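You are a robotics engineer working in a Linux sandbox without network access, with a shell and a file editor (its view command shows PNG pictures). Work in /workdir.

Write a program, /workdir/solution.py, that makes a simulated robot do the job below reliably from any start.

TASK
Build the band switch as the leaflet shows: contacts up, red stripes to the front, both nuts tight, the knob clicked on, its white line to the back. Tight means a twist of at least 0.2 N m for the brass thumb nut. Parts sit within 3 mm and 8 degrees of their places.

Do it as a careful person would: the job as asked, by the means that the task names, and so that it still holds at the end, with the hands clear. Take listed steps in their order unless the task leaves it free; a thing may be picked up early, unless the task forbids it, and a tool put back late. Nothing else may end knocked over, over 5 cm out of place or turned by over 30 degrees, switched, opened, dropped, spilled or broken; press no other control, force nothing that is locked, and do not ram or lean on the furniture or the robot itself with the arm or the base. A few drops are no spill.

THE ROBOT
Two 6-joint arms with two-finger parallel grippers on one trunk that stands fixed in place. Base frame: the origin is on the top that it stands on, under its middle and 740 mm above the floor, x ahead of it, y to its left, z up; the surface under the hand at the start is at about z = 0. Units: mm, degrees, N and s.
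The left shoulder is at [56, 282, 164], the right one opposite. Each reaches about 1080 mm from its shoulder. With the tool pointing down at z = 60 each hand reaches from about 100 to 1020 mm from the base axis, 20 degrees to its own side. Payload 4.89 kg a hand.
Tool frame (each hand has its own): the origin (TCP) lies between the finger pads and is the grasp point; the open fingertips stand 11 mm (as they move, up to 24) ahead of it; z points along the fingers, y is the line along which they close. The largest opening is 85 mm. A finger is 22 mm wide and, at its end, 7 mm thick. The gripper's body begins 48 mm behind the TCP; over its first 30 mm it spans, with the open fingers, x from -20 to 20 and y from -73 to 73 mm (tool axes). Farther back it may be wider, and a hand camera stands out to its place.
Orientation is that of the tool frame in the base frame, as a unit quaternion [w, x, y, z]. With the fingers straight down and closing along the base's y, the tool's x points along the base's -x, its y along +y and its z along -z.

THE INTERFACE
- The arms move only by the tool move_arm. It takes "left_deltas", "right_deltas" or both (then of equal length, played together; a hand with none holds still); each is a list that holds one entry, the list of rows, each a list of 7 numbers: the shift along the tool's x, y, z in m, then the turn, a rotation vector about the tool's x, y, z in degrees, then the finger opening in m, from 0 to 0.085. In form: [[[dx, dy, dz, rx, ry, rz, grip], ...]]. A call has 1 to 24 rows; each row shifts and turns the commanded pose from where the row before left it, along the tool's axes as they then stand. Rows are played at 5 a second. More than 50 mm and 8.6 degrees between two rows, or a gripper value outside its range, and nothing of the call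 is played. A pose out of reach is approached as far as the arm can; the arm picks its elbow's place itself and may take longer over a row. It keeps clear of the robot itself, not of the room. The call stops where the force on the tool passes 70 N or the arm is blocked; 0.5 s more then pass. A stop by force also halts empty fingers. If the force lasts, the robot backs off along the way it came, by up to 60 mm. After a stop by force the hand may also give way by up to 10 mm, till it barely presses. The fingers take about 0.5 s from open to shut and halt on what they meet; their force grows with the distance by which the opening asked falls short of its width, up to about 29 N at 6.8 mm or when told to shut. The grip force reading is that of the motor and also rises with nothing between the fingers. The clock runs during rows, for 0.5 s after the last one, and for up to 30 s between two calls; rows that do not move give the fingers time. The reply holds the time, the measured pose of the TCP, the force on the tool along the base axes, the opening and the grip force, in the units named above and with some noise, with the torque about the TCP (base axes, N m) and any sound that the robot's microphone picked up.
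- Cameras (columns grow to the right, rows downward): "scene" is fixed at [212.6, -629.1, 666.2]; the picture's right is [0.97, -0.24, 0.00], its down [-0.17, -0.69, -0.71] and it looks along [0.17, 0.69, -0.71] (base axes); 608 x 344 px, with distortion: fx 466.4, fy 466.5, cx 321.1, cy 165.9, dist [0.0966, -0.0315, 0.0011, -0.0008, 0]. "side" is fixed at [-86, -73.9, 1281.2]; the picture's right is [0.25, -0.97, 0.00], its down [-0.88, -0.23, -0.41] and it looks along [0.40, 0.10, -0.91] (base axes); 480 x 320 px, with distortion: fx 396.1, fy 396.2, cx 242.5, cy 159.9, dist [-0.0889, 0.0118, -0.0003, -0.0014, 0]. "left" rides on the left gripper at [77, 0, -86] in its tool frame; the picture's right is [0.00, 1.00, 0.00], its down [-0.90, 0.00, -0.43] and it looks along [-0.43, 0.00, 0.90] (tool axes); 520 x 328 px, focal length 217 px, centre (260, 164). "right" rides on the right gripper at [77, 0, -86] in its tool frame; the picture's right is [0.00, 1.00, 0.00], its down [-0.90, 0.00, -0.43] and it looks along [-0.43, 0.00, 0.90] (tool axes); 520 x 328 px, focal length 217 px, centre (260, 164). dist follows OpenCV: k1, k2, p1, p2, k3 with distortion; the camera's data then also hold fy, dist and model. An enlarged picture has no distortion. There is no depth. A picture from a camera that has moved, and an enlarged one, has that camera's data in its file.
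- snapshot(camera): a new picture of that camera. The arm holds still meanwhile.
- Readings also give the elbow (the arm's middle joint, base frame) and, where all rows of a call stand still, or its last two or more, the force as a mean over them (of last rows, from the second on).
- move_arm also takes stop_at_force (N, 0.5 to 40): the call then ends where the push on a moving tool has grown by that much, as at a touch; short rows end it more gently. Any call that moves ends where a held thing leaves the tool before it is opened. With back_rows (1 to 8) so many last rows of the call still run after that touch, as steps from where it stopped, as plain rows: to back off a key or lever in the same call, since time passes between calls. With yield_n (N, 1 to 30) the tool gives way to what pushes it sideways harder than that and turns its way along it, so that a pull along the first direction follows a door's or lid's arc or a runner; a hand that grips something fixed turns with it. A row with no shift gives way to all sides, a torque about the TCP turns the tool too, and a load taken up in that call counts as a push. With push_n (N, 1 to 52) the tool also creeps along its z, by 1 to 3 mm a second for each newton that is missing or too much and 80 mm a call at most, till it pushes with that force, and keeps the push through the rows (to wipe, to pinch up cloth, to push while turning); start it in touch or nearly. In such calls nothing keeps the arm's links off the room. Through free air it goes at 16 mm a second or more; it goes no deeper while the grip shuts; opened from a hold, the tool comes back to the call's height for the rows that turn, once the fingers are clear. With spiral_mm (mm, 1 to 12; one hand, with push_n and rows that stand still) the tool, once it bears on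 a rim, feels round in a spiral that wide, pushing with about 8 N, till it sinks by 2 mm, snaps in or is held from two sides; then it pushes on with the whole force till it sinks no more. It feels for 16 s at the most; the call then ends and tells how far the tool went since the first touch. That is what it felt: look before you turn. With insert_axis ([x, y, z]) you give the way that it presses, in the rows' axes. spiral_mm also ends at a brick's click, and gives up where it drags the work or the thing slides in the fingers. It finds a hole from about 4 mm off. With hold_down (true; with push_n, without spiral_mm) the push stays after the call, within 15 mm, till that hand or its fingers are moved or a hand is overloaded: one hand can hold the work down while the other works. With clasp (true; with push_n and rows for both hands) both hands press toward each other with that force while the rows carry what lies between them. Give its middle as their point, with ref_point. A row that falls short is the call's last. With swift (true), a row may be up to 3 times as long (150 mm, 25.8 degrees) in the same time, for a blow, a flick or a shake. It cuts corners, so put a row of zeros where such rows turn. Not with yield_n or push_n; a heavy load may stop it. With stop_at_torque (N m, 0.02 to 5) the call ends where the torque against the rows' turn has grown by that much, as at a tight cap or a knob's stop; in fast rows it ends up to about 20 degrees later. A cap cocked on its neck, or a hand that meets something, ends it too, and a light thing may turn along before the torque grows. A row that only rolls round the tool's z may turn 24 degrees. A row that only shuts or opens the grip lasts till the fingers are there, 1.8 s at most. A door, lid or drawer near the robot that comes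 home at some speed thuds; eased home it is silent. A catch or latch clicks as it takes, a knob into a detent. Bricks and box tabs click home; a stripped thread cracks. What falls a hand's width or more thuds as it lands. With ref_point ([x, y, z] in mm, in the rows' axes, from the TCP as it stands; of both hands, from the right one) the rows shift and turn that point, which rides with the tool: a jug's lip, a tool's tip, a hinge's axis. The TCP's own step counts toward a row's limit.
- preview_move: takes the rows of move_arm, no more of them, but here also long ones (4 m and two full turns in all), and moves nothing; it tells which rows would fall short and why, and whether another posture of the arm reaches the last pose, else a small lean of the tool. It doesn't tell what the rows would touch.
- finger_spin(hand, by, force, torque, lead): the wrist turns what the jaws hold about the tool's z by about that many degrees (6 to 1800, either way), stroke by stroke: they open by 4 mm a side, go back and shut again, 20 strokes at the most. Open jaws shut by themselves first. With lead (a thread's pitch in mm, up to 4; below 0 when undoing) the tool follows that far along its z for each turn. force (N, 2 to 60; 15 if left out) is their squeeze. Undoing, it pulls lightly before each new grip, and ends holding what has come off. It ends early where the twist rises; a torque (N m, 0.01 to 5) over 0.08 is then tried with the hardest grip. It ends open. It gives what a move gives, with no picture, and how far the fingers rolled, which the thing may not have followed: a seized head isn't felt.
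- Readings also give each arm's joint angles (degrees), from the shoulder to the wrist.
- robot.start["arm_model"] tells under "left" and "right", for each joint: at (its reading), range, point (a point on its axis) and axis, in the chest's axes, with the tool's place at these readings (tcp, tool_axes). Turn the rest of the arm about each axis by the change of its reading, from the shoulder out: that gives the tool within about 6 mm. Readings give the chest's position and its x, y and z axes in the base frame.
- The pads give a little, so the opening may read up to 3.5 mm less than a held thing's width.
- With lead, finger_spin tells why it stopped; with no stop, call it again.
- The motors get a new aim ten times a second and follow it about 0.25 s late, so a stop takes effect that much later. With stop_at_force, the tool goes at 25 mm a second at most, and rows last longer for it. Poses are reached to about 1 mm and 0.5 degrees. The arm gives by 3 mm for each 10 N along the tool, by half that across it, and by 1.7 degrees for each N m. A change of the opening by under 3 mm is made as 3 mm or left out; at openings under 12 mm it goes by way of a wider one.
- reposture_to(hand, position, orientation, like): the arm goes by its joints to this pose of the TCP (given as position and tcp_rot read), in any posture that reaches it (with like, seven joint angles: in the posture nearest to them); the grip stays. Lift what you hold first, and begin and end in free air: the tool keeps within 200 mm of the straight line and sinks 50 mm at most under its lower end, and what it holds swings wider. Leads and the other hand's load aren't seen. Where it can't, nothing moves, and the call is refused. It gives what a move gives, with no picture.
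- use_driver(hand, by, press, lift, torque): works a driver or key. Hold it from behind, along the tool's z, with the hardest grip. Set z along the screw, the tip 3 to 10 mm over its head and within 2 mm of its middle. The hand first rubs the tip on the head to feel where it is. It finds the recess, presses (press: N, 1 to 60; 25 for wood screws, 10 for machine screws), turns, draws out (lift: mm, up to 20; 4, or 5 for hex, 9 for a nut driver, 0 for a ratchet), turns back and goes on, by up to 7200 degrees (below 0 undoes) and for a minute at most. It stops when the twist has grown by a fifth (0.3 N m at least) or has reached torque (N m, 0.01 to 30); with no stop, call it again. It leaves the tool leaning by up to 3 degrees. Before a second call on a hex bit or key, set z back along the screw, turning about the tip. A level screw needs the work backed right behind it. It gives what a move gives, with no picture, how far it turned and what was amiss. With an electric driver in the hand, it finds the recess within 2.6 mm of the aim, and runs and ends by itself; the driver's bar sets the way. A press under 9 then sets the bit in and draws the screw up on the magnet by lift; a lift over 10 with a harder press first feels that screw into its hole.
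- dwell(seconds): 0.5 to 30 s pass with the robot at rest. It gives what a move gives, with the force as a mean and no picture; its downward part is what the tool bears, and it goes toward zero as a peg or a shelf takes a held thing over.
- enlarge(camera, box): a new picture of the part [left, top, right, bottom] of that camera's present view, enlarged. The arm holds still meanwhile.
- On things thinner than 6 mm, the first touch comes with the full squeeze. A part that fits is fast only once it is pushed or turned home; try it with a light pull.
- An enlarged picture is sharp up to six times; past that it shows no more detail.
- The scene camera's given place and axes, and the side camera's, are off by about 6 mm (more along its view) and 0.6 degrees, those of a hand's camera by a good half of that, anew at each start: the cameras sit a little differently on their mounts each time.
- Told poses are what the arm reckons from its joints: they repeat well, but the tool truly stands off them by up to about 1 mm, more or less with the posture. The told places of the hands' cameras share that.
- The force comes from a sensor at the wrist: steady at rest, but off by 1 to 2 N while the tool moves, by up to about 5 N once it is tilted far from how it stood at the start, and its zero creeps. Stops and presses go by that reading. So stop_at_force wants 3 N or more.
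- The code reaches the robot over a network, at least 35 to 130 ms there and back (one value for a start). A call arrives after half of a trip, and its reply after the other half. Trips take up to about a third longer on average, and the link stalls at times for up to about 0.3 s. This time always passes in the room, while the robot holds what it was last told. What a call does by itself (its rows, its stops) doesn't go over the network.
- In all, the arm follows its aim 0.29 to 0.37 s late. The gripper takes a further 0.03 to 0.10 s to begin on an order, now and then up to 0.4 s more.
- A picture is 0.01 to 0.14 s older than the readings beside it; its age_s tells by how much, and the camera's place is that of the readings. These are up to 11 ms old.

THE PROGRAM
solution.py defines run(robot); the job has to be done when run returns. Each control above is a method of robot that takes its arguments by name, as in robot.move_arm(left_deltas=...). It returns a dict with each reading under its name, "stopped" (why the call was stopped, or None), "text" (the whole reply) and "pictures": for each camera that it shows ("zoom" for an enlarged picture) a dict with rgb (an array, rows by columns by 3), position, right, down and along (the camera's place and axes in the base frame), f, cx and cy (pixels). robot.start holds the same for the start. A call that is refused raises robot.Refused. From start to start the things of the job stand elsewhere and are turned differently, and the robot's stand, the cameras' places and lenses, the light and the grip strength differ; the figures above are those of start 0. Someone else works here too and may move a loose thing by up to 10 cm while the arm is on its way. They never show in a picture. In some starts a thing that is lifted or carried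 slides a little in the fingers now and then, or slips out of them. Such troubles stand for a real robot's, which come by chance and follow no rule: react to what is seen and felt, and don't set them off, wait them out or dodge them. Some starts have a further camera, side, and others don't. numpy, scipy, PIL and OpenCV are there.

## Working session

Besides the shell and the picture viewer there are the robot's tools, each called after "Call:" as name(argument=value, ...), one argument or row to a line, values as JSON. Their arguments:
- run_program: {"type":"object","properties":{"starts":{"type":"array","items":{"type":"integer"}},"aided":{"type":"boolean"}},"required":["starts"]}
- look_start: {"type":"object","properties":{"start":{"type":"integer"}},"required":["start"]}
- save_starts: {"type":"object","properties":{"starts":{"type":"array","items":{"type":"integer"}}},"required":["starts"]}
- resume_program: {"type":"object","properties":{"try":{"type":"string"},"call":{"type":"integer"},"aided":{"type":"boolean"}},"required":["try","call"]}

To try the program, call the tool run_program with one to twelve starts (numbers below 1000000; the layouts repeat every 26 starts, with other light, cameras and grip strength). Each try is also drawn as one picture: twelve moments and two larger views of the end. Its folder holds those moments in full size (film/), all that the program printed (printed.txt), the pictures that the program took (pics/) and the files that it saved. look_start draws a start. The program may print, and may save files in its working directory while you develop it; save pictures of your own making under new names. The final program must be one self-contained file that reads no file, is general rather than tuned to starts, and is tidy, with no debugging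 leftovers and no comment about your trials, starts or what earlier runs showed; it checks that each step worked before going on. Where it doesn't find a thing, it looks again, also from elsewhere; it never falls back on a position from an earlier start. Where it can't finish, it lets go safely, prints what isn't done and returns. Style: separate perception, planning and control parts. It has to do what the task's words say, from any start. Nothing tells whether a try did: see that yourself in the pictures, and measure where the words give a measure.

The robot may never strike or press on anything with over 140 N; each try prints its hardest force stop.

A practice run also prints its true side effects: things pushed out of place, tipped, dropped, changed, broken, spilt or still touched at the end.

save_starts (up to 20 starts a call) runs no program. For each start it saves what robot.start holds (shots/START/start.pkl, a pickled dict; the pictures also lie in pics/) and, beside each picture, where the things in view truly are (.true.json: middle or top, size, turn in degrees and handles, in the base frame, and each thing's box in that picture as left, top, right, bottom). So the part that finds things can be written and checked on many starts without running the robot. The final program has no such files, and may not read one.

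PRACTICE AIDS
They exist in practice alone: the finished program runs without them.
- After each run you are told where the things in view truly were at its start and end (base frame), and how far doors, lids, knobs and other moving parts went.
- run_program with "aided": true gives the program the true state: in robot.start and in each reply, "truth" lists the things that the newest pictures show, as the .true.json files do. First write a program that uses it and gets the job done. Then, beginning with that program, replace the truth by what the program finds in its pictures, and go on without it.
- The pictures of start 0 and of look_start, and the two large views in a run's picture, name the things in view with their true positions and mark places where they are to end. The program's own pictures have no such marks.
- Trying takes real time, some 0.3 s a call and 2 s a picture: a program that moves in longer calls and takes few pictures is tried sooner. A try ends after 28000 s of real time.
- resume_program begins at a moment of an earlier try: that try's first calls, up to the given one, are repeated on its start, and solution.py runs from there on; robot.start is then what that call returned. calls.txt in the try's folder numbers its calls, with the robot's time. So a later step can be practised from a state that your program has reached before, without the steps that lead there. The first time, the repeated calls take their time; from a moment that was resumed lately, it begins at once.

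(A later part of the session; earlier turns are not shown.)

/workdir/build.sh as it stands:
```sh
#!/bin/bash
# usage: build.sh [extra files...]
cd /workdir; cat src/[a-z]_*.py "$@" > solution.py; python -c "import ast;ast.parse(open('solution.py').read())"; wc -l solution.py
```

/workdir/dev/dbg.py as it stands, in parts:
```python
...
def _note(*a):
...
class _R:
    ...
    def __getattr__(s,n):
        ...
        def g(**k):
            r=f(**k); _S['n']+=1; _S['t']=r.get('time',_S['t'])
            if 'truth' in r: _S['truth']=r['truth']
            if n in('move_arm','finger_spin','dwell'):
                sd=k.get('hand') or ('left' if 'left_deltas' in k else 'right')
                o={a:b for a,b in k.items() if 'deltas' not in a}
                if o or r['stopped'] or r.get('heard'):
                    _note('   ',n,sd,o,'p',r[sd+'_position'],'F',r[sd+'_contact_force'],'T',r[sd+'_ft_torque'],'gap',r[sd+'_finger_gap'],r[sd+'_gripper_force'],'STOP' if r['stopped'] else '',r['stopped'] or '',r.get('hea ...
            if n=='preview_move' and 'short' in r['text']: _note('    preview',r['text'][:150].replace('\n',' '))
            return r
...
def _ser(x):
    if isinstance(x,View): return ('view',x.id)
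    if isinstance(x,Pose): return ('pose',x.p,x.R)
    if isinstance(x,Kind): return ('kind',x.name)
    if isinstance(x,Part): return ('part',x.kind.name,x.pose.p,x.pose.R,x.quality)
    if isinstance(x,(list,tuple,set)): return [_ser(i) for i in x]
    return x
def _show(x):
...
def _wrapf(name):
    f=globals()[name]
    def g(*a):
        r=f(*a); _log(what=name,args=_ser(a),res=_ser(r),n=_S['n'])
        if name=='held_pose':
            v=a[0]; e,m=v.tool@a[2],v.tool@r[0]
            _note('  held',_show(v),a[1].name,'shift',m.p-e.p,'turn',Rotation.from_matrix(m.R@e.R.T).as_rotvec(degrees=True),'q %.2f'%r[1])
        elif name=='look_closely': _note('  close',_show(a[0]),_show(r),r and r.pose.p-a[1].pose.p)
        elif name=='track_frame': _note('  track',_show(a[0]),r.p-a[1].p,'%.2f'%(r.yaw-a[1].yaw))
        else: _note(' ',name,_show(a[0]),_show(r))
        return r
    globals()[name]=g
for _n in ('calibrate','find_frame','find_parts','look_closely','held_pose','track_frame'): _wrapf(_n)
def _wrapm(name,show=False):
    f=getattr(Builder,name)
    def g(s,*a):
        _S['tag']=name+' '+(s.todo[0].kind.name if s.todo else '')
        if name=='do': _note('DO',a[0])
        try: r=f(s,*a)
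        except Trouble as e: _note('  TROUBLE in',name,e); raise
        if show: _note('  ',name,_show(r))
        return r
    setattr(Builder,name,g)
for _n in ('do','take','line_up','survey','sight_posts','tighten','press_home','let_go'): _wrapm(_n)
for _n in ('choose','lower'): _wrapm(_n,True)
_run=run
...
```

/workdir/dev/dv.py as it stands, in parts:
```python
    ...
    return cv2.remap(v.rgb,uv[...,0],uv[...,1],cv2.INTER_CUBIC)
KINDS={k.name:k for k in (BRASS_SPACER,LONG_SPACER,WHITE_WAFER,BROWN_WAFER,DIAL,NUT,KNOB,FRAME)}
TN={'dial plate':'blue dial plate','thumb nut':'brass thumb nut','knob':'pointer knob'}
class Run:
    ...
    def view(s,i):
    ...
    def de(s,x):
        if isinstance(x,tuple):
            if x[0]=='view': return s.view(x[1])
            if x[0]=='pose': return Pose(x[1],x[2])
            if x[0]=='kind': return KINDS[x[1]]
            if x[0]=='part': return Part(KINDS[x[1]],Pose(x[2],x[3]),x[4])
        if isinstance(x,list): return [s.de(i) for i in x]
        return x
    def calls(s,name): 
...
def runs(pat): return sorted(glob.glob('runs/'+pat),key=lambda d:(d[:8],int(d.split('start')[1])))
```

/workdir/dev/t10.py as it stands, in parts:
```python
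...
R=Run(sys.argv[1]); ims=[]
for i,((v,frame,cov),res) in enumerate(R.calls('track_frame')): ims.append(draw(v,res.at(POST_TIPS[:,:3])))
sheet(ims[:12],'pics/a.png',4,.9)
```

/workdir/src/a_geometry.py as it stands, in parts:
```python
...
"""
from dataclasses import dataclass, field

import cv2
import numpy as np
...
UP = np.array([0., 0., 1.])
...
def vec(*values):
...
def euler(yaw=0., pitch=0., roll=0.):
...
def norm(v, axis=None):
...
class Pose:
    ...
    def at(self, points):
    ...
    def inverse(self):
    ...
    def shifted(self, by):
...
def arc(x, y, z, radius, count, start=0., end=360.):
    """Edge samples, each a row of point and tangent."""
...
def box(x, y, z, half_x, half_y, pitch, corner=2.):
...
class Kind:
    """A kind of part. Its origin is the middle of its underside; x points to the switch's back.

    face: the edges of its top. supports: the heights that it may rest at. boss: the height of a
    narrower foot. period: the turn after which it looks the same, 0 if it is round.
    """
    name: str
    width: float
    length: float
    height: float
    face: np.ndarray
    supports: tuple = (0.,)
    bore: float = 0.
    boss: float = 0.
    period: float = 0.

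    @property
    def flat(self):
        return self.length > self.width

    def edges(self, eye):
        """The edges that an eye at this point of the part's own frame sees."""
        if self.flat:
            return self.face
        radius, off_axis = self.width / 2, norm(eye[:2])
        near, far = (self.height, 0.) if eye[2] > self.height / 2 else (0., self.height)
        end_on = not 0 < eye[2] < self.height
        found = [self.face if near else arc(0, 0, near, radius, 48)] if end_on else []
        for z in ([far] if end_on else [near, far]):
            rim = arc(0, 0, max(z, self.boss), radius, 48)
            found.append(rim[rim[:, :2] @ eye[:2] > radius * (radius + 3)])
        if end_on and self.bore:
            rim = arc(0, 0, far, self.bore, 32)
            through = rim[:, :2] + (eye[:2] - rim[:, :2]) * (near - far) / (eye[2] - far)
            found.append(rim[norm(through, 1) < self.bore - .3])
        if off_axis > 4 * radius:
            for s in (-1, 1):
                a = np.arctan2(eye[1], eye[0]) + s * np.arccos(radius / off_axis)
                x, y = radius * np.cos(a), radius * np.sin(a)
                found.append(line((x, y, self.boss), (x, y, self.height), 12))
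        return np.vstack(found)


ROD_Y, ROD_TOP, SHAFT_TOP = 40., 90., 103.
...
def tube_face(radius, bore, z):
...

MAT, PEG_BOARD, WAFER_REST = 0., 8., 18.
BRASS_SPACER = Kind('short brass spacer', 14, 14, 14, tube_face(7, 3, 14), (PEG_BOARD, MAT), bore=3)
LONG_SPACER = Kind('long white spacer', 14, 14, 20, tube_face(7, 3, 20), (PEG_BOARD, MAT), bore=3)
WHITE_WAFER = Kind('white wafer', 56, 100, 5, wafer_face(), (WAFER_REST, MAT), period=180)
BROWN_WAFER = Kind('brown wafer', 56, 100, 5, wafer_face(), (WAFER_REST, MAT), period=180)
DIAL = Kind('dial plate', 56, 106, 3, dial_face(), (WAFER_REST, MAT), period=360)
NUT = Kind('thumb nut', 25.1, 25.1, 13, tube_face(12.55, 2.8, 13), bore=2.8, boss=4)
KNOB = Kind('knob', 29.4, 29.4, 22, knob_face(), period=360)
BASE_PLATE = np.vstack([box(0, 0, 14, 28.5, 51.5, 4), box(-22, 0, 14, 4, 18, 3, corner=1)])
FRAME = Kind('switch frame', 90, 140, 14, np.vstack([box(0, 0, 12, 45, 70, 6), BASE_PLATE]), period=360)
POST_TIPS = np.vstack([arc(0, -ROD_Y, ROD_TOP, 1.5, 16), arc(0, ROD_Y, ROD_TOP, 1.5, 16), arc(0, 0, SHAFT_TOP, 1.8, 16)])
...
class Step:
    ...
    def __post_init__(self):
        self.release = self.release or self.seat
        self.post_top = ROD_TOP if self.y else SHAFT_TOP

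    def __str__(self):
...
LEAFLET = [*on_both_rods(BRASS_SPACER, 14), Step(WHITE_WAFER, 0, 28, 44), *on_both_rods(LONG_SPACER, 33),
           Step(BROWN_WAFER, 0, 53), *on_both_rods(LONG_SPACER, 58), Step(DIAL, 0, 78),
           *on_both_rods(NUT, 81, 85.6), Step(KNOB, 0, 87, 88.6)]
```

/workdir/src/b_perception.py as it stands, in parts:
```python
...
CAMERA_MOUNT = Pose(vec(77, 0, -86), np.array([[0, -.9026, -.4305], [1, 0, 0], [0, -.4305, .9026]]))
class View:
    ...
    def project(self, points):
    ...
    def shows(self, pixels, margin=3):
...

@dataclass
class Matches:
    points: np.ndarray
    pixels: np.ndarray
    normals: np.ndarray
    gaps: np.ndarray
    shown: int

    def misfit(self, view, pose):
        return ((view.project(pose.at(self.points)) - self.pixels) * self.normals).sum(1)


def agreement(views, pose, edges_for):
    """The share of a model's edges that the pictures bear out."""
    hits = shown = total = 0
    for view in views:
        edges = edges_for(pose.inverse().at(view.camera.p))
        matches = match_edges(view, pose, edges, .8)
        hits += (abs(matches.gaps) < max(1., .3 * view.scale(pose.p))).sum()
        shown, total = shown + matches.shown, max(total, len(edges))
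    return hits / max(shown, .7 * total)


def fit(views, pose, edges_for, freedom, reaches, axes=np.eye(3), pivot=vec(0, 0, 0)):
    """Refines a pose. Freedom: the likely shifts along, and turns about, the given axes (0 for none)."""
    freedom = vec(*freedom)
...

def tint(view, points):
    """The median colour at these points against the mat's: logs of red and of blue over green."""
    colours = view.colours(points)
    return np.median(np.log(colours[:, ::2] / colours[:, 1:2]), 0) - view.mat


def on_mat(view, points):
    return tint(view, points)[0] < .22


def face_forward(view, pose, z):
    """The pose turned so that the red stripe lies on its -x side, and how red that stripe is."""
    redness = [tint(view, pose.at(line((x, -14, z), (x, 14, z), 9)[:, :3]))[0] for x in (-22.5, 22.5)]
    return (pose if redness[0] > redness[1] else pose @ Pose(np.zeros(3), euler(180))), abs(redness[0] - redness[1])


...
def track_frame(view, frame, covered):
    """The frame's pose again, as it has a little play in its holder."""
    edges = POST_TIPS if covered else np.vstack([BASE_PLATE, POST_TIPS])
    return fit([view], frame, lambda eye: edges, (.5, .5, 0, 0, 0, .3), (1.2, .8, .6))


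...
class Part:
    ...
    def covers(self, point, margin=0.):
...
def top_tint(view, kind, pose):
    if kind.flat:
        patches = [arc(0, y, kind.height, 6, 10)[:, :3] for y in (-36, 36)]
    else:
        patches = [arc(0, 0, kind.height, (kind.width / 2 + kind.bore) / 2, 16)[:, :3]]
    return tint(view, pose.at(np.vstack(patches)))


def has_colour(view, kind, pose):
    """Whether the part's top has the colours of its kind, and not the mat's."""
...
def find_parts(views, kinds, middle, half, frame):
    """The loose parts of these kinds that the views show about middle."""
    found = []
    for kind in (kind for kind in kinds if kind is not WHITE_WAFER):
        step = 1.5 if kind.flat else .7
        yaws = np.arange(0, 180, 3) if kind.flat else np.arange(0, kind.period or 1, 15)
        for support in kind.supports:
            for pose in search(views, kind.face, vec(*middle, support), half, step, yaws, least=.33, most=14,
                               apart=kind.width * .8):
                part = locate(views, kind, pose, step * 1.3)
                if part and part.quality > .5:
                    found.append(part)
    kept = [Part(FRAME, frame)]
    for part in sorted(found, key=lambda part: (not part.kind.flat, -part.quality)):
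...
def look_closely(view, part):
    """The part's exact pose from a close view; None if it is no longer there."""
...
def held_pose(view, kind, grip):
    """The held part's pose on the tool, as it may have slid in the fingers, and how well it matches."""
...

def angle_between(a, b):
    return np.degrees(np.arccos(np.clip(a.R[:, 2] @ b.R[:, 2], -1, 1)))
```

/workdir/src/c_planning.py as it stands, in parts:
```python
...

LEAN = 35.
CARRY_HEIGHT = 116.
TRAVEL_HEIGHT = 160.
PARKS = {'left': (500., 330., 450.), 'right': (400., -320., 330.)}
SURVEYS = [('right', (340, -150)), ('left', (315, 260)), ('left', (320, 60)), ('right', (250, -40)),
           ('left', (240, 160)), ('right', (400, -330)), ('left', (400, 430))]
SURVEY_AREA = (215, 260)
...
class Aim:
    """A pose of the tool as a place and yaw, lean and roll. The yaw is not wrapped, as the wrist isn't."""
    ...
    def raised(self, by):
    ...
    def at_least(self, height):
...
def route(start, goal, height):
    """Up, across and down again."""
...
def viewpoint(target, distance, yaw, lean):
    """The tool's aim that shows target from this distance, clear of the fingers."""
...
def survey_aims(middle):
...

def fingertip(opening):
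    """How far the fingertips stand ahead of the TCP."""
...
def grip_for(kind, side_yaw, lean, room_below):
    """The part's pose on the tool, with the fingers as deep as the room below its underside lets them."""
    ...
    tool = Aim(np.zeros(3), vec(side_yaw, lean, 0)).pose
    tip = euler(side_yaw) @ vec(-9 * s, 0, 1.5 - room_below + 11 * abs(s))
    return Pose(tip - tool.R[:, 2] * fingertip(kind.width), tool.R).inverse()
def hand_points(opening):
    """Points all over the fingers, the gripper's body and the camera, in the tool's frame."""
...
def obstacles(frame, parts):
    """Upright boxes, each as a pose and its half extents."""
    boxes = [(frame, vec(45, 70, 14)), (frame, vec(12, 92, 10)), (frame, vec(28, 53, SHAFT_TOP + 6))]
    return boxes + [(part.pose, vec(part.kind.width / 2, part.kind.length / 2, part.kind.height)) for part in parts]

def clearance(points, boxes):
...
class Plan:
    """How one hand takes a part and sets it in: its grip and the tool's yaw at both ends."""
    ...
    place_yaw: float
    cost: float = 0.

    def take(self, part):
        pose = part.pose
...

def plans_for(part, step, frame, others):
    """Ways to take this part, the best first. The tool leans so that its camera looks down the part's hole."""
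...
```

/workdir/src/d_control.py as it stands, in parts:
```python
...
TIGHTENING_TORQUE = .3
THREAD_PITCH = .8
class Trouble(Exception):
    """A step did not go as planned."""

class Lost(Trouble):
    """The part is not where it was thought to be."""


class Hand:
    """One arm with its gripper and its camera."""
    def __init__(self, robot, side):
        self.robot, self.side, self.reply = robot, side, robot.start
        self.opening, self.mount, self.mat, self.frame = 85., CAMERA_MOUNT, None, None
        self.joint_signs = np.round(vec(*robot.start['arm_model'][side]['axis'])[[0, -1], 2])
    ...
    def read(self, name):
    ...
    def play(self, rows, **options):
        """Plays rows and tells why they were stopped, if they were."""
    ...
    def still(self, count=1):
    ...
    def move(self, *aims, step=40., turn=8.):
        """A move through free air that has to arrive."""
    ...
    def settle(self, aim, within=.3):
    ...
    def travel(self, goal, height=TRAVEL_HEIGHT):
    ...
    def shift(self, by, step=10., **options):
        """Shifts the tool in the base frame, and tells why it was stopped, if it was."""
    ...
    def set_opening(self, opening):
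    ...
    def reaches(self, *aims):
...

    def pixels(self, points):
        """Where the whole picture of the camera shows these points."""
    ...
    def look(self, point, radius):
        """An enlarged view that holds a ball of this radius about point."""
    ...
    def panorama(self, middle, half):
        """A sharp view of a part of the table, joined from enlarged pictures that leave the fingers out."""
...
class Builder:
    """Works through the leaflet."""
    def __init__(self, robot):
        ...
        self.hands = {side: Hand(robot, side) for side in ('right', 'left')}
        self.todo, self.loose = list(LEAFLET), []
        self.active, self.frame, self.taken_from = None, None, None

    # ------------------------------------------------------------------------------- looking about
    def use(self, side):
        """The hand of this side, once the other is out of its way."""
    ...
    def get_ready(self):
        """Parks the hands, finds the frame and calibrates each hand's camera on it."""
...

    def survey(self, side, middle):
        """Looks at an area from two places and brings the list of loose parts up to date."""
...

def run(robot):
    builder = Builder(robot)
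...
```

View /workdir/pics/a.png

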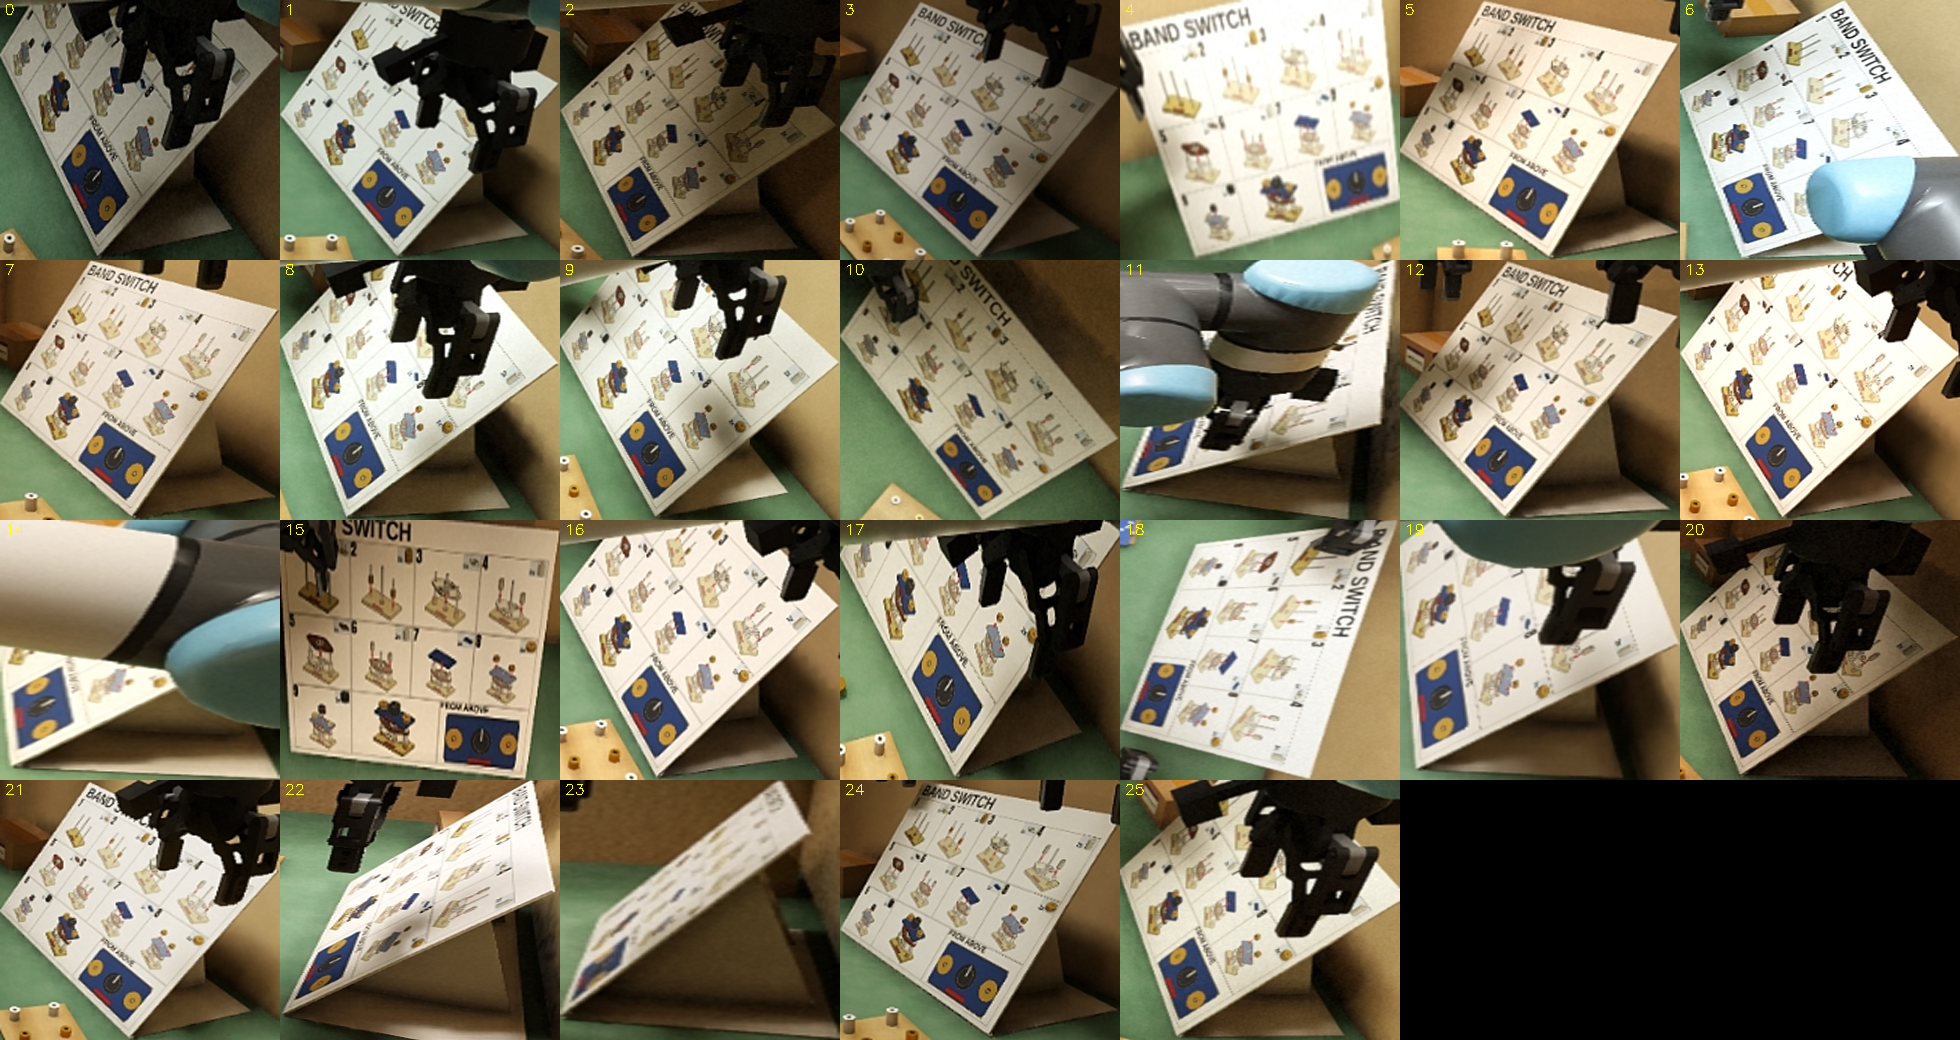

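```bash
cd /workdir && cat > dev/t12.py <<'E'
from dv import *
def outer(kind):
    def f(eye):
        e=kind.edges(eye); return e[norm(e[:,:2],1)>4] if not kind.flat else e[np.minimum(norm(e[:,:2],1),norm(abs(e[:,:2])-(0,40),1))>4]
    return f
res={}
for d in runs('018*')+runs('019*'):
    R=Run(d); C=list(R.calls('track_frame'))
    if len(C)!=12: continue
    for i,((v,frame,cov),fr) in enumerate(C):
        for j,st in enumerate(LEAFLET[:9]):
            if j not in (i-1,i,i+1) or (j==i+1 and not(st.y and LEAFLET[i].y)): continue
            k=st.kind; p=fr@Pose(vec(0,st.y,st.seat))
            q=fit([v],p,outer(k),(.5,.5,3*k.flat,2*k.flat,2*k.flat,.5*k.flat),(1.5,1,.6))
            res.setdefault((j,k.name,'present' if j<i else 'absent%d'%(j-i)),[]).append([agreement([v],q,outer(k)),q.p[2]-p.p[2],q.tilt])
for k,a in sorted(res.items()):
    a=np.array(a); print(k,'q',np.sort(a[:,0])[[0,1,len(a)//2,-2,-1]],*(('dz',a[:,1].min().round(1),a[:,1].max().round(1),'tilt',a[:,2].max().round(1)) if k[0] in(2,5,8) else ()))
E
PYTHONPATH=$PYTHONPATH:dev python dev/t12.py
```

```text
(0, 'short brass spacer', 'absent0') q [0.   0.   0.07 0.15 0.15]
(0, 'short brass spacer', 'present') q [0.72 0.83 0.91 0.95 0.95]
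(1, 'short brass spacer', 'absent0') q [0.1  0.12 0.23 0.33 0.35]
(1, 'short brass spacer', 'absent1') q [0.12 0.13 0.17 0.24 0.26]
(1, 'short brass spacer', 'present') q [0.66 0.73 0.9  0.98 0.98]
(2, 'white wafer', 'absent0') q [0.17 0.17 0.23 0.29 0.36] dz -5.2 1.5 tilt 2.4
(2, 'white wafer', 'present') q [0.56 0.57 0.82 0.93 0.94] dz -0.4 1.3 tilt 1.4
(3, 'long white spacer', 'absent0') q [0.   0.02 0.12 0.29 0.33]
(3, 'long white spacer', 'present') q [0.83 0.83 0.91 0.95 0.96]
(4, 'long white spacer', 'absent0') q [0.   0.19 0.27 0.31 0.42]
(4, 'long white spacer', 'absent1') q [0.16 0.21 0.26 0.33 0.36]
(4, 'long white spacer', 'present') q [0.7  0.73 0.81 0.9  1.  ]
(5, 'brown wafer', 'absent0') q [0.17 0.2  0.25 0.38 0.47] dz -8.0 2.1 tilt 2.8
(5, 'brown wafer', 'present') q [0.93 0.93 0.94 0.97 0.97] dz -1.4 -0.5 tilt 3.3
(6, 'long white spacer', 'absent0') q [0.19 0.19 0.33 0.48 0.5 ]
(6, 'long white spacer', 'present') q [0.76 0.76 0.88 0.96 0.99]
(7, 'long white spacer', 'absent0') q [0.1  0.23 0.31 0.4  0.46]
(7, 'long white spacer', 'absent1') q [0.19 0.2  0.28 0.32 0.33]
(7, 'long white spacer', 'present') q [0.89 0.9  0.92 0.97 0.98]
(8, 'dial plate', 'absent0') q [0.14 0.16 0.28 0.38 0.39] dz -3.7 1.9 tilt 4.7
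(8, 'dial plate', 'present') q [0.8  0.81 0.83 0.84 0.84] dz -0.1 1.0 tilt 2.2
```

```bash
cd /workdir && cat > dev/t13.py <<'E'
from dv import *
A={};B=[];N=[]
for d in runs('018*')+runs('019*'):
    R=Run(d)
    for i,((v,frame,cov),fr) in enumerate(R.calls('track_frame')):
        A.setdefault(cov,[]).append(agreement([v],fr,lambda e:POST_TIPS)); B.append(agreement([v],fr.shifted(vec(4,3,0)),lambda e:POST_TIPS))
    for (v,part),res in R.calls('look_closely'):
        if part.kind is NUT and res:
            row=[]
            for r in (12.55,12.7,12.85):
                k=Kind('n',2*r,2*r,13,tube_face(r,2.8,13),bore=2.8,boss=4); p=fit([v],res.pose,k.edges,(2,2,6,0,0,0),(1,.6)); row+=[p.p[2],agreement([v],res.pose,k.edges)]
            N.append(row)
for k,a in A.items(): print(k,np.sort(a)[[0,1,2,5,len(a)//2]])
print(np.sort(B)[[len(B)//2,-5,-1]]); N=np.array(N); print(N.mean(0),N.std(0),N.min(0))
E
PYTHONPATH=$PYTHONPATH:dev python dev/t13.py
```

```text
False [0.44 0.54 0.56 0.73 0.96]
True [0.73 0.75 0.75 0.75 0.85]
[0.19 0.38 0.5 ]
[ 0.2   0.85 -1.61  0.88 -3.41  0.65] [0.35 0.07 0.36 0.05 0.4  0.06] [-0.65  0.73 -2.51  0.75 -4.38  0.47]
```

```bash
cd /workdir && cp -r src dev/src_v1 && python - <<'E'
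def sub(s,a,b):
    assert s.count(a)==1,(s.count(a),a); return s.replace(a,b)
s=open('src/a_geometry.py').read()
s=sub(s,'''    narrower foot. period: the turn after which it looks the same, 0 if it is round.
''','''    narrower foot. period: the turn after which it looks the same, 0 if it is round. upright: for a
    part that has fallen on its side, its kind when it stands.
''')
s=sub(s,'''    period: float = 0.

    @property
    def flat(self):
        return self.length > self.width
''','''    period: float = 0.
    upright: 'Kind' = None

    @property
    def flat(self):
        return self.height < self.width / 5
''')
s=sub(s,'''            return self.face
        radius,''','''            return self.face
        if self.upright:
            fall = Pose(vec(0, -self.length / 2, self.width / 2), euler(0, 0, -90))
            edges = self.upright.edges(fall.inverse().at(eye))
            return np.c_[fall.at(edges[:, :3]), edges[:, 3:] @ fall.R.T]
        radius,''')
s=sub(s,'''MAT, PEG_BOARD, WAFER_REST =''','''def on_its_side(kind):
    outline = box(0, 0, kind.width / 2, kind.width / 2, kind.height / 2, 1, corner=.5)
    return Kind('fallen ' + kind.name, kind.width, kind.height, kind.width, outline, kind.supports, period=180,
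                upright=kind)


MAT, PEG_BOARD, WAFER_REST =''')
s=sub(s,'''BASE_PLATE = np''','''FALLEN = {kind: on_its_side(kind) for kind in (BRASS_SPACER, LONG_SPACER)}
BASE_PLATE = np''')
s=sub(s,'''        self.post_top = ROD_TOP if self.y else SHAFT_TOP
''','''        self.post_top = ROD_TOP if self.y else SHAFT_TOP
''')
open('src/a_geometry.py','w').write(s)

s=open('src/b_perception.py').read()
s=sub(s,'''def on_mat(view, points):
    return tint(view, points)[0] < .22
''','''def on_mat(view, points):
    return tint(view, points)[0] < .22


def is_bare(view, point, radius):
    """Whether the view shows nothing but the mat within this radius of point."""
    points = point + np.vstack([arc(0, 0, 0, r, int(r))[:, :3] for r in np.arange(4, radius, 6)])
    return view.shows(view.project(points)).all() and abs(tints(view, points)).max() < .2
''')
s=sub(s,'''def tint(view, points):
    """The median colour at these points against the mat's: logs of red and of blue over green."""
    colours = view.colours(points)
    return np.median(np.log(colours[:, ::2] / colours[:, 1:2]), 0) - view.mat
''','''def tints(view, points):
    """The colours at these points against the mat's: logs of red and of blue over green."""
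    colours = view.colours(points)
    return np.log(colours[:, ::2] / colours[:, 1:2]) - view.mat


def tint(view, points):
    return np.median(tints(view, points), 0)
''')
s=sub(s,'''    """The frame's pose again, as it has a little play in its holder."""
    edges = POST_TIPS if covered else np.vstack([BASE_PLATE, POST_TIPS])
    return fit([view], frame, lambda eye: edges, (.5, .5, 0, 0, 0, .3), (1.2, .8, .6))
''','''    """The frame's pose again, as it has a little play in its holder; None if it is not there."""
    edges = POST_TIPS if covered else np.vstack([BASE_PLATE, POST_TIPS])
    frame = fit([view], frame, lambda eye: edges, (.5, .5, 0, 0, 0, .3), (1.2, .8, .6))
    return frame if max(agreement([view], frame, lambda eye: e) for e in (edges, POST_TIPS)) > .3 else None
''')
s=sub(s,'''        patches = [arc(0, y, kind.height, 6, 10)[:, :3] for y in (-36, 36)]
''','''        patches = [arc(0, y, kind.height, 6, 10)[:, :3] for y in (-36, 36)]
    elif kind.upright:
        patches = [arc(0, 0, kind.height - 1, 4, 16)[:, :3]]
''')
s=sub(s,'''        yaws = np.arange(0, 180, 3) if kind.flat else np.arange(0, kind.period or 1, 15)
''','''        yaws = np.arange(0, 180, 3) if kind.flat else np.arange(0, kind.period or 1, 12)
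''')
s=sub(s,'''def angle_between(a, b):''','''def is_seated(view, frame, step):
    """Whether the step's part sits in its place: at the right height, level and turned the right way."""
    kind = step.kind

    def outline(eye):
        edges = kind.edges(eye)
        return edges if kind is KNOB else edges[norm(edges[:, :2], 1) > 4]

    freedom = (.5, .5, 1.5, 1.5 * kind.flat, 1.5 * kind.flat, 4 * (kind is KNOB))
    poses = [fit([view], frame @ Pose(vec(0, step.y, z)), outline, freedom, (1.5, 1., .6))
             for z in np.arange(step.seat, step.release + 5, 4)]
    pose = max(poses, key=lambda pose: agreement([view], pose, outline))
    if kind is DIAL:
        pose = face_forward(view, pose, kind.height)[0]
    local = frame.inverse() @ pose
    return (agreement([view], pose, outline) > .55 and abs(local.p[2] - step.seat) < 2.5 and local.tilt < 6
            and abs(local.yaw) < 7 and (kind is not KNOB or has_colour(view, kind, pose)))


def angle_between(a, b):''')
s=sub(s,'''    return np.degrees(np.arccos(np.clip(a.R[:, 2] @ b.R[:, 2], -1, 1)))
''','''    return np.degrees(Rotation.from_matrix(a.R.T @ b.R).magnitude())
''')
open('src/b_perception.py','w').write(s)

s=open('src/c_planning.py').read()
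s=sub(s,'''LEAN = 35.
''','''LEAN = 35.
BACK_LEAN = -38.
''')
s=sub(s,'''    tip = euler(side_yaw) @ vec(-9 * s, 0,''','''    tip = euler(side_yaw) @ vec((-4 if kind.upright else -9) * s, 0,''')
s=sub(s,'''    """Upright boxes, each as a pose and its half extents."""
    boxes = [(frame, vec(45, 70, 14)), (frame, vec(12, 92, 10)), (frame, vec(28, 53, SHAFT_TOP + 6))]
''','''    """Boxes, each as a pose and its half extents: the frame, the leaflet's slope behind it, the parts."""
    boxes = [(frame, vec(45, 70, 14)), (frame, vec(12, 92, 10)), (frame, vec(28, 53, SHAFT_TOP + 6)),
             (frame @ Pose(vec(325, 0, 133), euler(0, -53)), vec(170, 240, 8))]
''')
s=sub(s,'''    cost: float = 0.

    def take''','''    lean: float
    cost: float = 0.

    def take''')
a=s.index('def plans_for(')
s=s[:a]+'''def grasps(part, step):
    """The grips for a part, each with the tool's lean and its yaws where it takes and places the part."""
    kind = part.kind
    on_rails = kind.flat and part.pose.p[2] > WAFER_REST / 2
    for place_yaw in ([90 * np.sign(step.y)] if step.y else [-90, 90]):
        if kind.period:
            yaws = [part.pose.yaw + place_yaw + kind.period * k for k in range(-3, 4)]
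        else:
            yaws = np.arange(-180, 226, 15)
        for lean in ((45, LEAN, 0) if kind.upright else (LEAN, 20, 0)):
            grip = grip_for(kind, place_yaw, lean, 9 * on_rails)
            yield from ((grip, lean, yaw, place_yaw) for yaw in yaws if -181 < yaw < 226)


def plans_for(part, step, frame, others, failed):
    """Ways to take this part, with their costs. The tool leans so that its camera looks down the part's hole.

    failed: poses of the tool at which the fingers did not get hold.
    """
    kind, boxes = part.kind, obstacles(frame, others)
    opening = kind.width + (10 if kind.upright else 16)
    points = np.vstack([hand_points(opening), hand_points(kind.width)])
    plans = []
    for grip, lean, yaw, place_yaw in grasps(part, step):
        tool = Plan('', grip, opening, yaw, place_yaw, lean).take(part).pose
        room = min(clearance(tool.shifted(z * UP).at(points), boxes) for z in (0, 30))
        if room < 2:
            continue
        cost = abs(yaw - place_yaw) / 90 + max(0., 10 - room) / 2 + 2 * (1 - part.quality)
        cost += 15 - lean / 8 if kind.upright else (LEAN - lean) / 8
        cost += max(0., (tool.at((0, 0, -200))[0] - 520) / 30)
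        cost += sum(max(0., 8 - angle_between(tool, old) / 6) for old in failed if norm(tool.p - old.p) < 25)
        for side, sign in (('left', 1), ('right', -1)):
            across = max(0., -sign * (part.pose.p[1] - frame.p[1] - 50) / 30) + (place_yaw * sign > 0) / 2
            plans.append(Plan(side, grip, opening, yaw, place_yaw, lean, cost + across))
    return plans


def set_down_aims(views, near, lean, frame, parts):
    """Aims from which the tool can lower a small part onto the bare mat, the nearest first."""
    boxes, points = obstacles(frame, parts), hand_points(40)
    spots = [vec(x, y, 0) + frame.p * (1, 1, 0) for x in range(-60, 141, 20) for y in range(-360, 361, 20)]
    for spot in sorted(spots, key=lambda spot: norm(spot[:2] - near)):
        if clearance(spot[None], boxes) > 45 and all(is_bare(view, spot, 36) for view in views):
            for yaw in (90, -90):
                aim = Aim(spot + 26 * UP, vec(yaw, lean, 0))
                if clearance(aim.pose.at(points), boxes) > 12:
                    yield aim.raised(25)

'''
open('src/c_planning.py','w').write(s)
E
cat > src/d_control.py.new <<'E'
E
rm src/d_control.py.new; grep -n "" src/d_control.py | sed -n '108,116p'
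```

```text
108:        return view
109:
110:
111:class Builder:
112:    """Works through the leaflet."""
113:
114:    def __init__(self, robot):
115:        self.robot = robot
116:        self.hands = {side: Hand(robot, side) for side in ('right', 'left')}
```

```bash
cd /workdir && python - <<'E'
def sub(s,a,b):
    assert s.count(a)==1,(s.count(a),a); return s.replace(a,b)
s=open('src/a_geometry.py').read()
a=s.index('@dataclass\nclass Step')
s=s[:a]+'''@dataclass
class Step:
    """A part's place on the frame. Heights are of its underside: seat when done, rest before it is fastened."""
    kind: Kind
    y: float
    seat: float
    rest: float = None

    def __post_init__(self):
        self.rest = self.rest or self.seat
        self.post_top = ROD_TOP if self.y else SHAFT_TOP

    def __str__(self):
        return self.kind.name + (' on the %s rod' % ('left' if self.y > 0 else 'right') if self.y else '')


def on_both_rods(kind, *heights):
    return [Step(kind, y, *heights) for y in (-ROD_Y, ROD_Y)]


LEAFLET = [*on_both_rods(BRASS_SPACER, 14), Step(WHITE_WAFER, 0, 28), *on_both_rods(LONG_SPACER, 33),
           Step(BROWN_WAFER, 0, 53), *on_both_rods(LONG_SPACER, 58), Step(DIAL, 0, 78),
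           *on_both_rods(NUT, 81, 85.6), Step(KNOB, 0, 87, 88.6)]

'''
s=sub(s,'from dataclasses import dataclass, field\n','from dataclasses import dataclass, field\nfrom itertools import islice\n')
open('src/a_geometry.py','w').write(s)

s=open('src/b_perception.py').read()
a=s.index('def is_seated'); b=s.index('def angle_between')
s=s[:a]+'''def sits_at(view, frame, step, height):
    """Whether the step's part is on its post at this height, level and turned the right way."""
    kind = step.kind

    def outline(eye):
        edges = kind.edges(eye)
        return edges if kind is KNOB else edges[norm(edges[:, :2], 1) > 4]

    freedom = (.5, .5, 1.5, 1.5 * kind.flat, 1.5 * kind.flat, 4 * (kind is KNOB))
    poses = [fit([view], frame @ Pose(vec(0, step.y, height + rise)), outline, freedom, (1.5, 1., .6))
             for rise in (0, 4, 8, 12)]
    pose = max(poses, key=lambda pose: agreement([view], pose, outline))
    if kind is DIAL:
        pose = face_forward(view, pose, kind.height)[0]
    local = frame.inverse() @ pose
    return (agreement([view], pose, outline) > .55 and abs(local.p[2] - height) < 2.5 and local.tilt < 6
            and abs(local.yaw) < 7 and (kind is not KNOB or has_colour(view, kind, pose)))


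'''+s[b:]
open('src/b_perception.py','w').write(s)

s=open('src/c_planning.py').read()
s=sub(s,'BACK_LEAN = -38.\n','')
s=sub(s,'TRAVEL_HEIGHT = 160.\n','TRAVEL_HEIGHT = 160.\nLOWEST_PLATE = 44.\n')
s=sub(s,'''def fingertip(''','''def checking_aims(target, yaw):
    return [viewpoint(target, 170, yaw + turn, lean).at_least(TRAVEL_HEIGHT)
            for turn, lean in ((0, LEAN), (-30, 25), (30, 25), (0, 12))]


def release_height(step):
    """How low the hand can bring the part. A plate slides the rest of the way, as the gripper would meet a rod."""
    return max(step.rest, LOWEST_PLATE * step.kind.flat)


def fingertip(''')
open('src/c_planning.py','w').write(s)

s=open('src/d_control.py').read()
s=sub(s,'''class Lost(Trouble):
    """The part is not where it was thought to be."""


''','')
s=sub(s,"self.opening, self.mount, self.mat, self.frame = 85., CAMERA_MOUNT, None, None","self.opening, self.mount, self.mat, self.frame, self.survey_views = 85., CAMERA_MOUNT, None, None, []")
s=sub(s,'''        self.todo, self.loose = list(LEAFLET), []
        self.active, self.frame, self.taken_from = None, None, None
''','''        self.todo, self.loose, self.failed_grasps = list(LEAFLET), [], []
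        self.active, self.frame, self.held, self.taken_from = None, None, None, None
''')
a=s.index('    def survey(self')
s=s[:a]+'''    def survey(self, side, middle, with_fallen=True):
        """Looks at an area from two places and brings the list of loose parts up to date."""
        hand, views = self.use(side), []
        for aim in sorted(survey_aims(middle), key=lambda aim: norm(aim.p - hand.pose.p)):
            if hand.can_travel(aim):
                hand.travel(aim)
                views.append(hand.panorama(middle, SURVEY_AREA))
        if views:
            kinds = {step.kind for step in self.todo}
            kinds |= {FALLEN[kind] for kind in kinds if with_fallen and kind in FALLEN}
            hand.survey_views, seen = views, find_parts(views, kinds, middle, SURVEY_AREA, self.frame)
            self.loose = seen + [old for old in self.loose
                                 if np.any(abs(old.pose.p[:2] - middle) > vec(*SURVEY_AREA) - 50)
                                 and not any(new.covers(old.pose.p, 3) for new in seen)]

    def parts_of(self, kind):
        """The loose parts of a kind; if none is known, it looks for them."""
        surveys = iter(SURVEYS[1::-1] + SURVEYS[2:] if kind.flat else SURVEYS)
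        while not any(kind in (part.kind, part.kind.upright) for part in self.loose):
            survey = next(surveys, None)
            if not survey:
                raise Trouble('no %s was found' % kind.name)
            self.survey(*survey)
        return [part for part in self.loose if kind in (part.kind, part.kind.upright)]

    def sight_posts(self, hand, plan, step):
        """Looks at the posts from where the part will be set in, which takes out the arm's own errors."""
        aim = plan.place(hand.frame, step, CARRY_HEIGHT + 6)
        hand.travel(aim, aim.p[2])
        view = hand.look(hand.frame.at((0, step.y / 2, ROD_TOP)), 60)
        frame = track_frame(view, hand.frame, covered=step.seat > 78)
        if not frame:
            raise Trouble('the posts are not where they were')
        hand.frame = frame

    @staticmethod
    def sees_in_place(hand, step, height):
        """Checks that the step's part sits at this height, if need be from several sides."""
        target = hand.frame.at((0, step.y, height + step.kind.height))
        for aim in checking_aims(target, 90 * np.sign(hand.aim.angles[0])):
            if hand.can_travel(aim):
                hand.travel(aim)
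                if sits_at(hand.look(target, step.kind.length / 2 + 12), hand.frame, step, height):
                    return True
        return False

    # ---------------------------------------------------------------------------- taking and placing

    def choose(self, step):
        """A part for this step and a plan for it that the arm can carry out."""
        options = [(plan, part) for part in self.parts_of(step.kind)
                   for plan in plans_for(part, step, self.frame, [p for p in self.loose if p is not part],
                                         self.failed_grasps)]
        for plan, part in sorted(options, key=lambda option: option[0].cost):
            hand = self.use(plan.side)
            place = [] if part.kind.upright else [plan.place(hand.frame, step, release_height(step))]
            if hand.can_travel(plan.take(part), *place):
                return plan, part
        raise Trouble('the %s is out of reach' % step.kind.name)

    def take(self, hand, plan, part):
        kind = part.kind
        hand.opening = plan.opening
        hand.travel(plan.take(part).raised(25 + kind.height))
        seen = look_closely(hand.look(part.pose.p + kind.height * UP, kind.length / 2 + 12), part)
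        self.loose.remove(part)
        aim = plan.take(seen or part)
        self.failed_grasps.append(aim.pose)
        if not seen:
            raise Trouble('the %s is no longer where it was' % kind.name)
        hand.settle(aim.raised(kind.height + 12), .5)
        if hand.shift(aim.p - hand.pose.p, 4., stop_at_force=6) and hand.pose.p[2] > aim.p[2] + 3:
            raise Trouble('something is in the way of the fingers at the %s' % kind.name)
        hand.set_opening(0)
        self.check_hold(hand, kind)
        self.failed_grasps.pop()
        self.held, self.taken_from = kind, hand.aim
        hand.shift(14 * UP, 4.)
        self.check_hold(hand, kind)

    @staticmethod
    def check_hold(hand, kind):
        if not kind.width - 4 < hand.gap < kind.width + 3:
            raise Trouble('the %s is not in the fingers' % kind.name)

    def put_down(self, hand, lean):
        """Lowers the held part onto a bare spot of the mat, or back to where it was taken."""
        aims = set_down_aims(hand.survey_views, self.taken_from.p[:2], lean, self.frame, self.loose)
        aims = islice(aims, 0 if self.held.flat else 30)
        hand.travel(next(filter(hand.can_travel, aims), self.taken_from.raised(20)))
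        hand.shift(-33 * UP, 1.5, stop_at_force=4)
        self.held = None

    def let_go(self):
        """Puts down what the hand holds and draws the hand up."""
        hand = self.active
        if self.held and hand.gap > 5:
            self.put_down(hand, self.taken_from.angles[1])
        self.held = None
        if hand.opening < 5 < hand.gap:
            hand.set_opening(min(hand.gap + 12, 85))
        hand.move(hand.aim.at_least(TRAVEL_HEIGHT))

    def line_up(self, hand, plan, step):
        """Brings the held part over its post, going by how it now sits in the fingers."""
        kind = step.kind
        for _ in range(3):
            self.check_hold(hand, kind)
            view = hand.look((hand.pose @ plan.grip).at(kind.height * UP), kind.length / 2 + 8)
            grip, quality = held_pose(view, kind, plan.grip)
            if quality < .4:
                raise Trouble('the %s was not made out in the fingers' % kind.name)
            moved = norm(grip.p - plan.grip.p) > 2.5 or angle_between(grip, plan.grip) > 4
            plan.grip = grip
            hand.settle(plan.place(hand.frame, step, step.post_top + (8 if moved else 3)))
            if not moved:
                return

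    @staticmethod
    def height_of(hand, plan):
        return (hand.pose @ plan.grip).p[2] - hand.frame.p[2]

    def lower(self, hand, plan, step, leeway):
        """Slides the held part down its post. Where it catches, it is eased sideways. False if it is not on."""
        goal, entered = release_height(step), step.post_top - 2.2
        for count in range(14):
            nudge = euler(137.5 * count) @ vec(.45 * np.sqrt(count), 0, 0)
            aim = plan.place(hand.frame, step, self.height_of(hand, plan))
            hand.shift((aim.p - hand.pose.p + nudge) * (1, 1, 0))
            hand.shift((goal - 1.5 - self.height_of(hand, plan)) * UP, 2., stop_at_force=6)
            self.check_hold(hand, step.kind)
            height = self.height_of(hand, plan)
            if height < min(goal + leeway, entered) or (count > 3 and height > entered):
                break
            hand.shift(1.5 * UP)
        return height < entered

    def set_in(self, hand, plan, step):
        planned = plan.grip
        hand.travel(plan.place(hand.frame, step, step.post_top + 10), plan.place(hand.frame, step, CARRY_HEIGHT).p[2])
        for _ in range(2):
            self.line_up(hand, plan, step)
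            if self.lower(hand, plan, step, 2.2 + norm(plan.grip.p - planned.p)):
                self.held = None
                hand.set_opening(plan.opening)
                return
            hand.shift((step.post_top + 10 - self.height_of(hand, plan)) * UP, 4.)
        raise Trouble('the %s does not go on' % step)

    def bring(self, step):
        """Gets the step's part onto its post, in as many goes as it takes. A fallen one is stood up first."""
        self.failed_grasps = []
        for _ in range(8):
            plan, part = self.choose(step)
            hand = self.use(plan.side)
            try:
                if part.kind.upright:
                    self.take(hand, plan, part)
                    self.put_down(hand, -LEAN if plan.lean else 0)
                else:
                    self.sight_posts(hand, plan, step)
                    self.take(hand, plan, part)
                    self.set_in(hand, plan, step)
                    return
            except Trouble as trouble:
                print('Looking again: %s.' % trouble)
            fell_over_frame = hand.gap < 5 and norm((hand.pose.p - self.frame.p)[:2]) < 70
            self.let_go()
            if fell_over_frame and self.sees_in_place(hand, step, step.rest):
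                return
            self.survey(*min(SURVEYS[:2], key=lambda survey: norm(hand.pose.p[:2] - survey[1])))
        raise Trouble('the %s could not be set in' % step)

    # ----------------------------------------------------------------------------------- fastening

    def tighten(self, hand, step):
        """Runs a nut down its thread, and tells whether the twist rose to the torque."""
        hand.opening = NUT.width + 12
        aim = Aim(hand.frame.at((0, step.y, step.rest + 3 + fingertip(NUT.width))), vec(90 * np.sign(step.y), 0, 0))
        hand.travel(aim.raised(14))
        hand.settle(aim.raised(14))
        hand.shift(aim.p - hand.pose.p, 3., stop_at_force=6)
        for _ in range(5):
            hand.reply = self.robot.finger_spin(hand=hand.side, by=1800, force=15, torque=TIGHTENING_TORQUE,
                                                lead=THREAD_PITCH)
            if hand.reply['stopped']:
                break
        tight = 'torque' in (hand.reply['stopped'] or '')
        hand.shift(45 * UP)
        return tight

    @staticmethod
    def press_home(hand, step):
        """Presses the knob down with the shut fingertips, and tells whether it clicked."""
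        top = hand.frame.at((0, 0, step.seat + KNOB.height + fingertip(0)))
        aim = Aim(top, vec(90 * np.sign(hand.aim.angles[0]), 0, 0))
        hand.opening = 0
        hand.travel(aim.raised(7))
        for force in (25, 35):
            hand.shift(-21 * UP, 1., stop_at_force=force)
            clicked = 'snap' in str(hand.reply.get('heard'))
            hand.move(aim.raised(7))
            if clicked:
                break
        hand.opening = KNOB.width + 16
        return clicked

    def fasten(self, hand, step):
        action, fast = self.tighten if step.kind is NUT else self.press_home, False
        for _ in range(3):
            fast = action(hand, step) or fast
            if fast and self.sees_in_place(hand, step, step.seat):
                return
        raise Trouble('the %s is not fast' % step)

    # --------------------------------------------------------------------------------- the whole job

    def do(self, step):
        self.bring(step)
        if not self.sees_in_place(self.active, step, step.rest):
            raise Trouble('the %s does not sit right' % step)
        if step.rest > step.seat:
            self.fasten(self.active, step)

    def build(self):
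        self.get_ready()
        for side, middle in SURVEYS[1::-1]:
            self.survey(side, middle, with_fallen=False)
        while self.todo:
            self.do(self.todo[0])
            self.todo.pop(0)


'''+s[s.index('def run(robot)'):]
s=sub(s,'''    def pixels(self''','''    def can_travel(self, *goals):
        return self.reaches(*(aim for a, b in zip((self.aim, *goals), goals) for aim in route(a, b, TRAVEL_HEIGHT)))

    def pixels(self''')
open('src/d_control.py','w').write(s)

s=open('dev/dbg.py').read()
s=sub(s,"    def g(*a):\n        r=f(*a); _log","    def g(*a,**k):\n        r=f(*a,**k); _log")
s=sub(s,"elif name=='track_frame': _note('  track',_show(a[0]),r.p-a[1].p,'%.2f'%(r.yaw-a[1].yaw))","elif name=='track_frame': _note('  track',_show(a[0]),r and r.p-a[1].p,r and '%.2f'%(r.yaw-a[1].yaw))\n        elif name=='sits_at': _note('  sits',_show(a[0]),a[2],a[3],r)")
s=sub(s,"'held_pose','track_frame')","'held_pose','track_frame','sits_at')")
s=sub(s,"    if isinstance(x,Kind): return ('kind',x.name)\n","    if isinstance(x,Kind): return ('kind',x.name)\n    if isinstance(x,Step): return ('step',[y is x for y in LEAFLET].index(True))\n")
s=sub(s,"""    f=getattr(Builder,name)
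    def g(s,*a):""","""    f=Builder.__dict__[name]
    def g(s,*a,**k):""")
s=sub(s,"try: r=f(s,*a)","try: r=f.__get__(s)(*a,**k)")
s=sub(s,"'sight_posts','tighten','press_home','let_go'): _wrapm(_n)","'sight_posts','let_go','put_down'): _wrapm(_n)")
s=sub(s,"('choose','lower')","('choose','lower','tighten','press_home')")
open('dev/dbg.py','w').write(s)
s=open('dev/dv.py').read()
s=sub(s,"DIAL,NUT,KNOB,FRAME)}","DIAL,NUT,KNOB,FRAME,*FALLEN.values())}")
s=sub(s,"            if x[0]=='kind'","            if x[0]=='step': return LEAFLET[x[1]]\n            if x[0]=='kind'")
open('dev/dv.py','w').write(s)
E
cat > dev/x_torque.py <<'E'

_t0=Builder.tighten
def _tighten(self,hand,step):
    r=_t0(self,hand,step)
    if step.y<0: return r
    hand.shift(-45*UP); 
    hand.set_opening(0); hand.play(hand.still(2)); z=hand.read('ft_torque')[2]; out=[]
    for k in range(8):
        hand.play([[0,0,0,0,0,.5,0]]+hand.still(2)); out.append(round(hand.read('ft_torque')[2]-z,2))
    _note('ROLL',hand.read('gripper_force'),*out)
    hand.set_opening(38)
    for t in (.35,.45,.6,.8,1.2):
        hand.reply=self.robot.finger_spin(hand=hand.side,by=120,force=15,torque=t,lead=.8); _note('TRY',t,hand.reply['text'][:300].replace('\n','|'))
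    hand.shift(45*UP)
    return r
Builder.tighten=_tighten
_sp=Builder.sight_posts
def _sight(self,hand,plan,step):
    _sp(self,hand,plan,step)
    if step.kind.width<20: _note('ABSENT',self.sees_in_place(hand,step,step.rest))
Builder.sight_posts=_sight
E
./build.sh dev/dbg.py dev/x_torque.py; python -m pyflakes solution.py 2>&1 | head
```

```text
1277 solution.py
python3.13: No module named pyflakes
```

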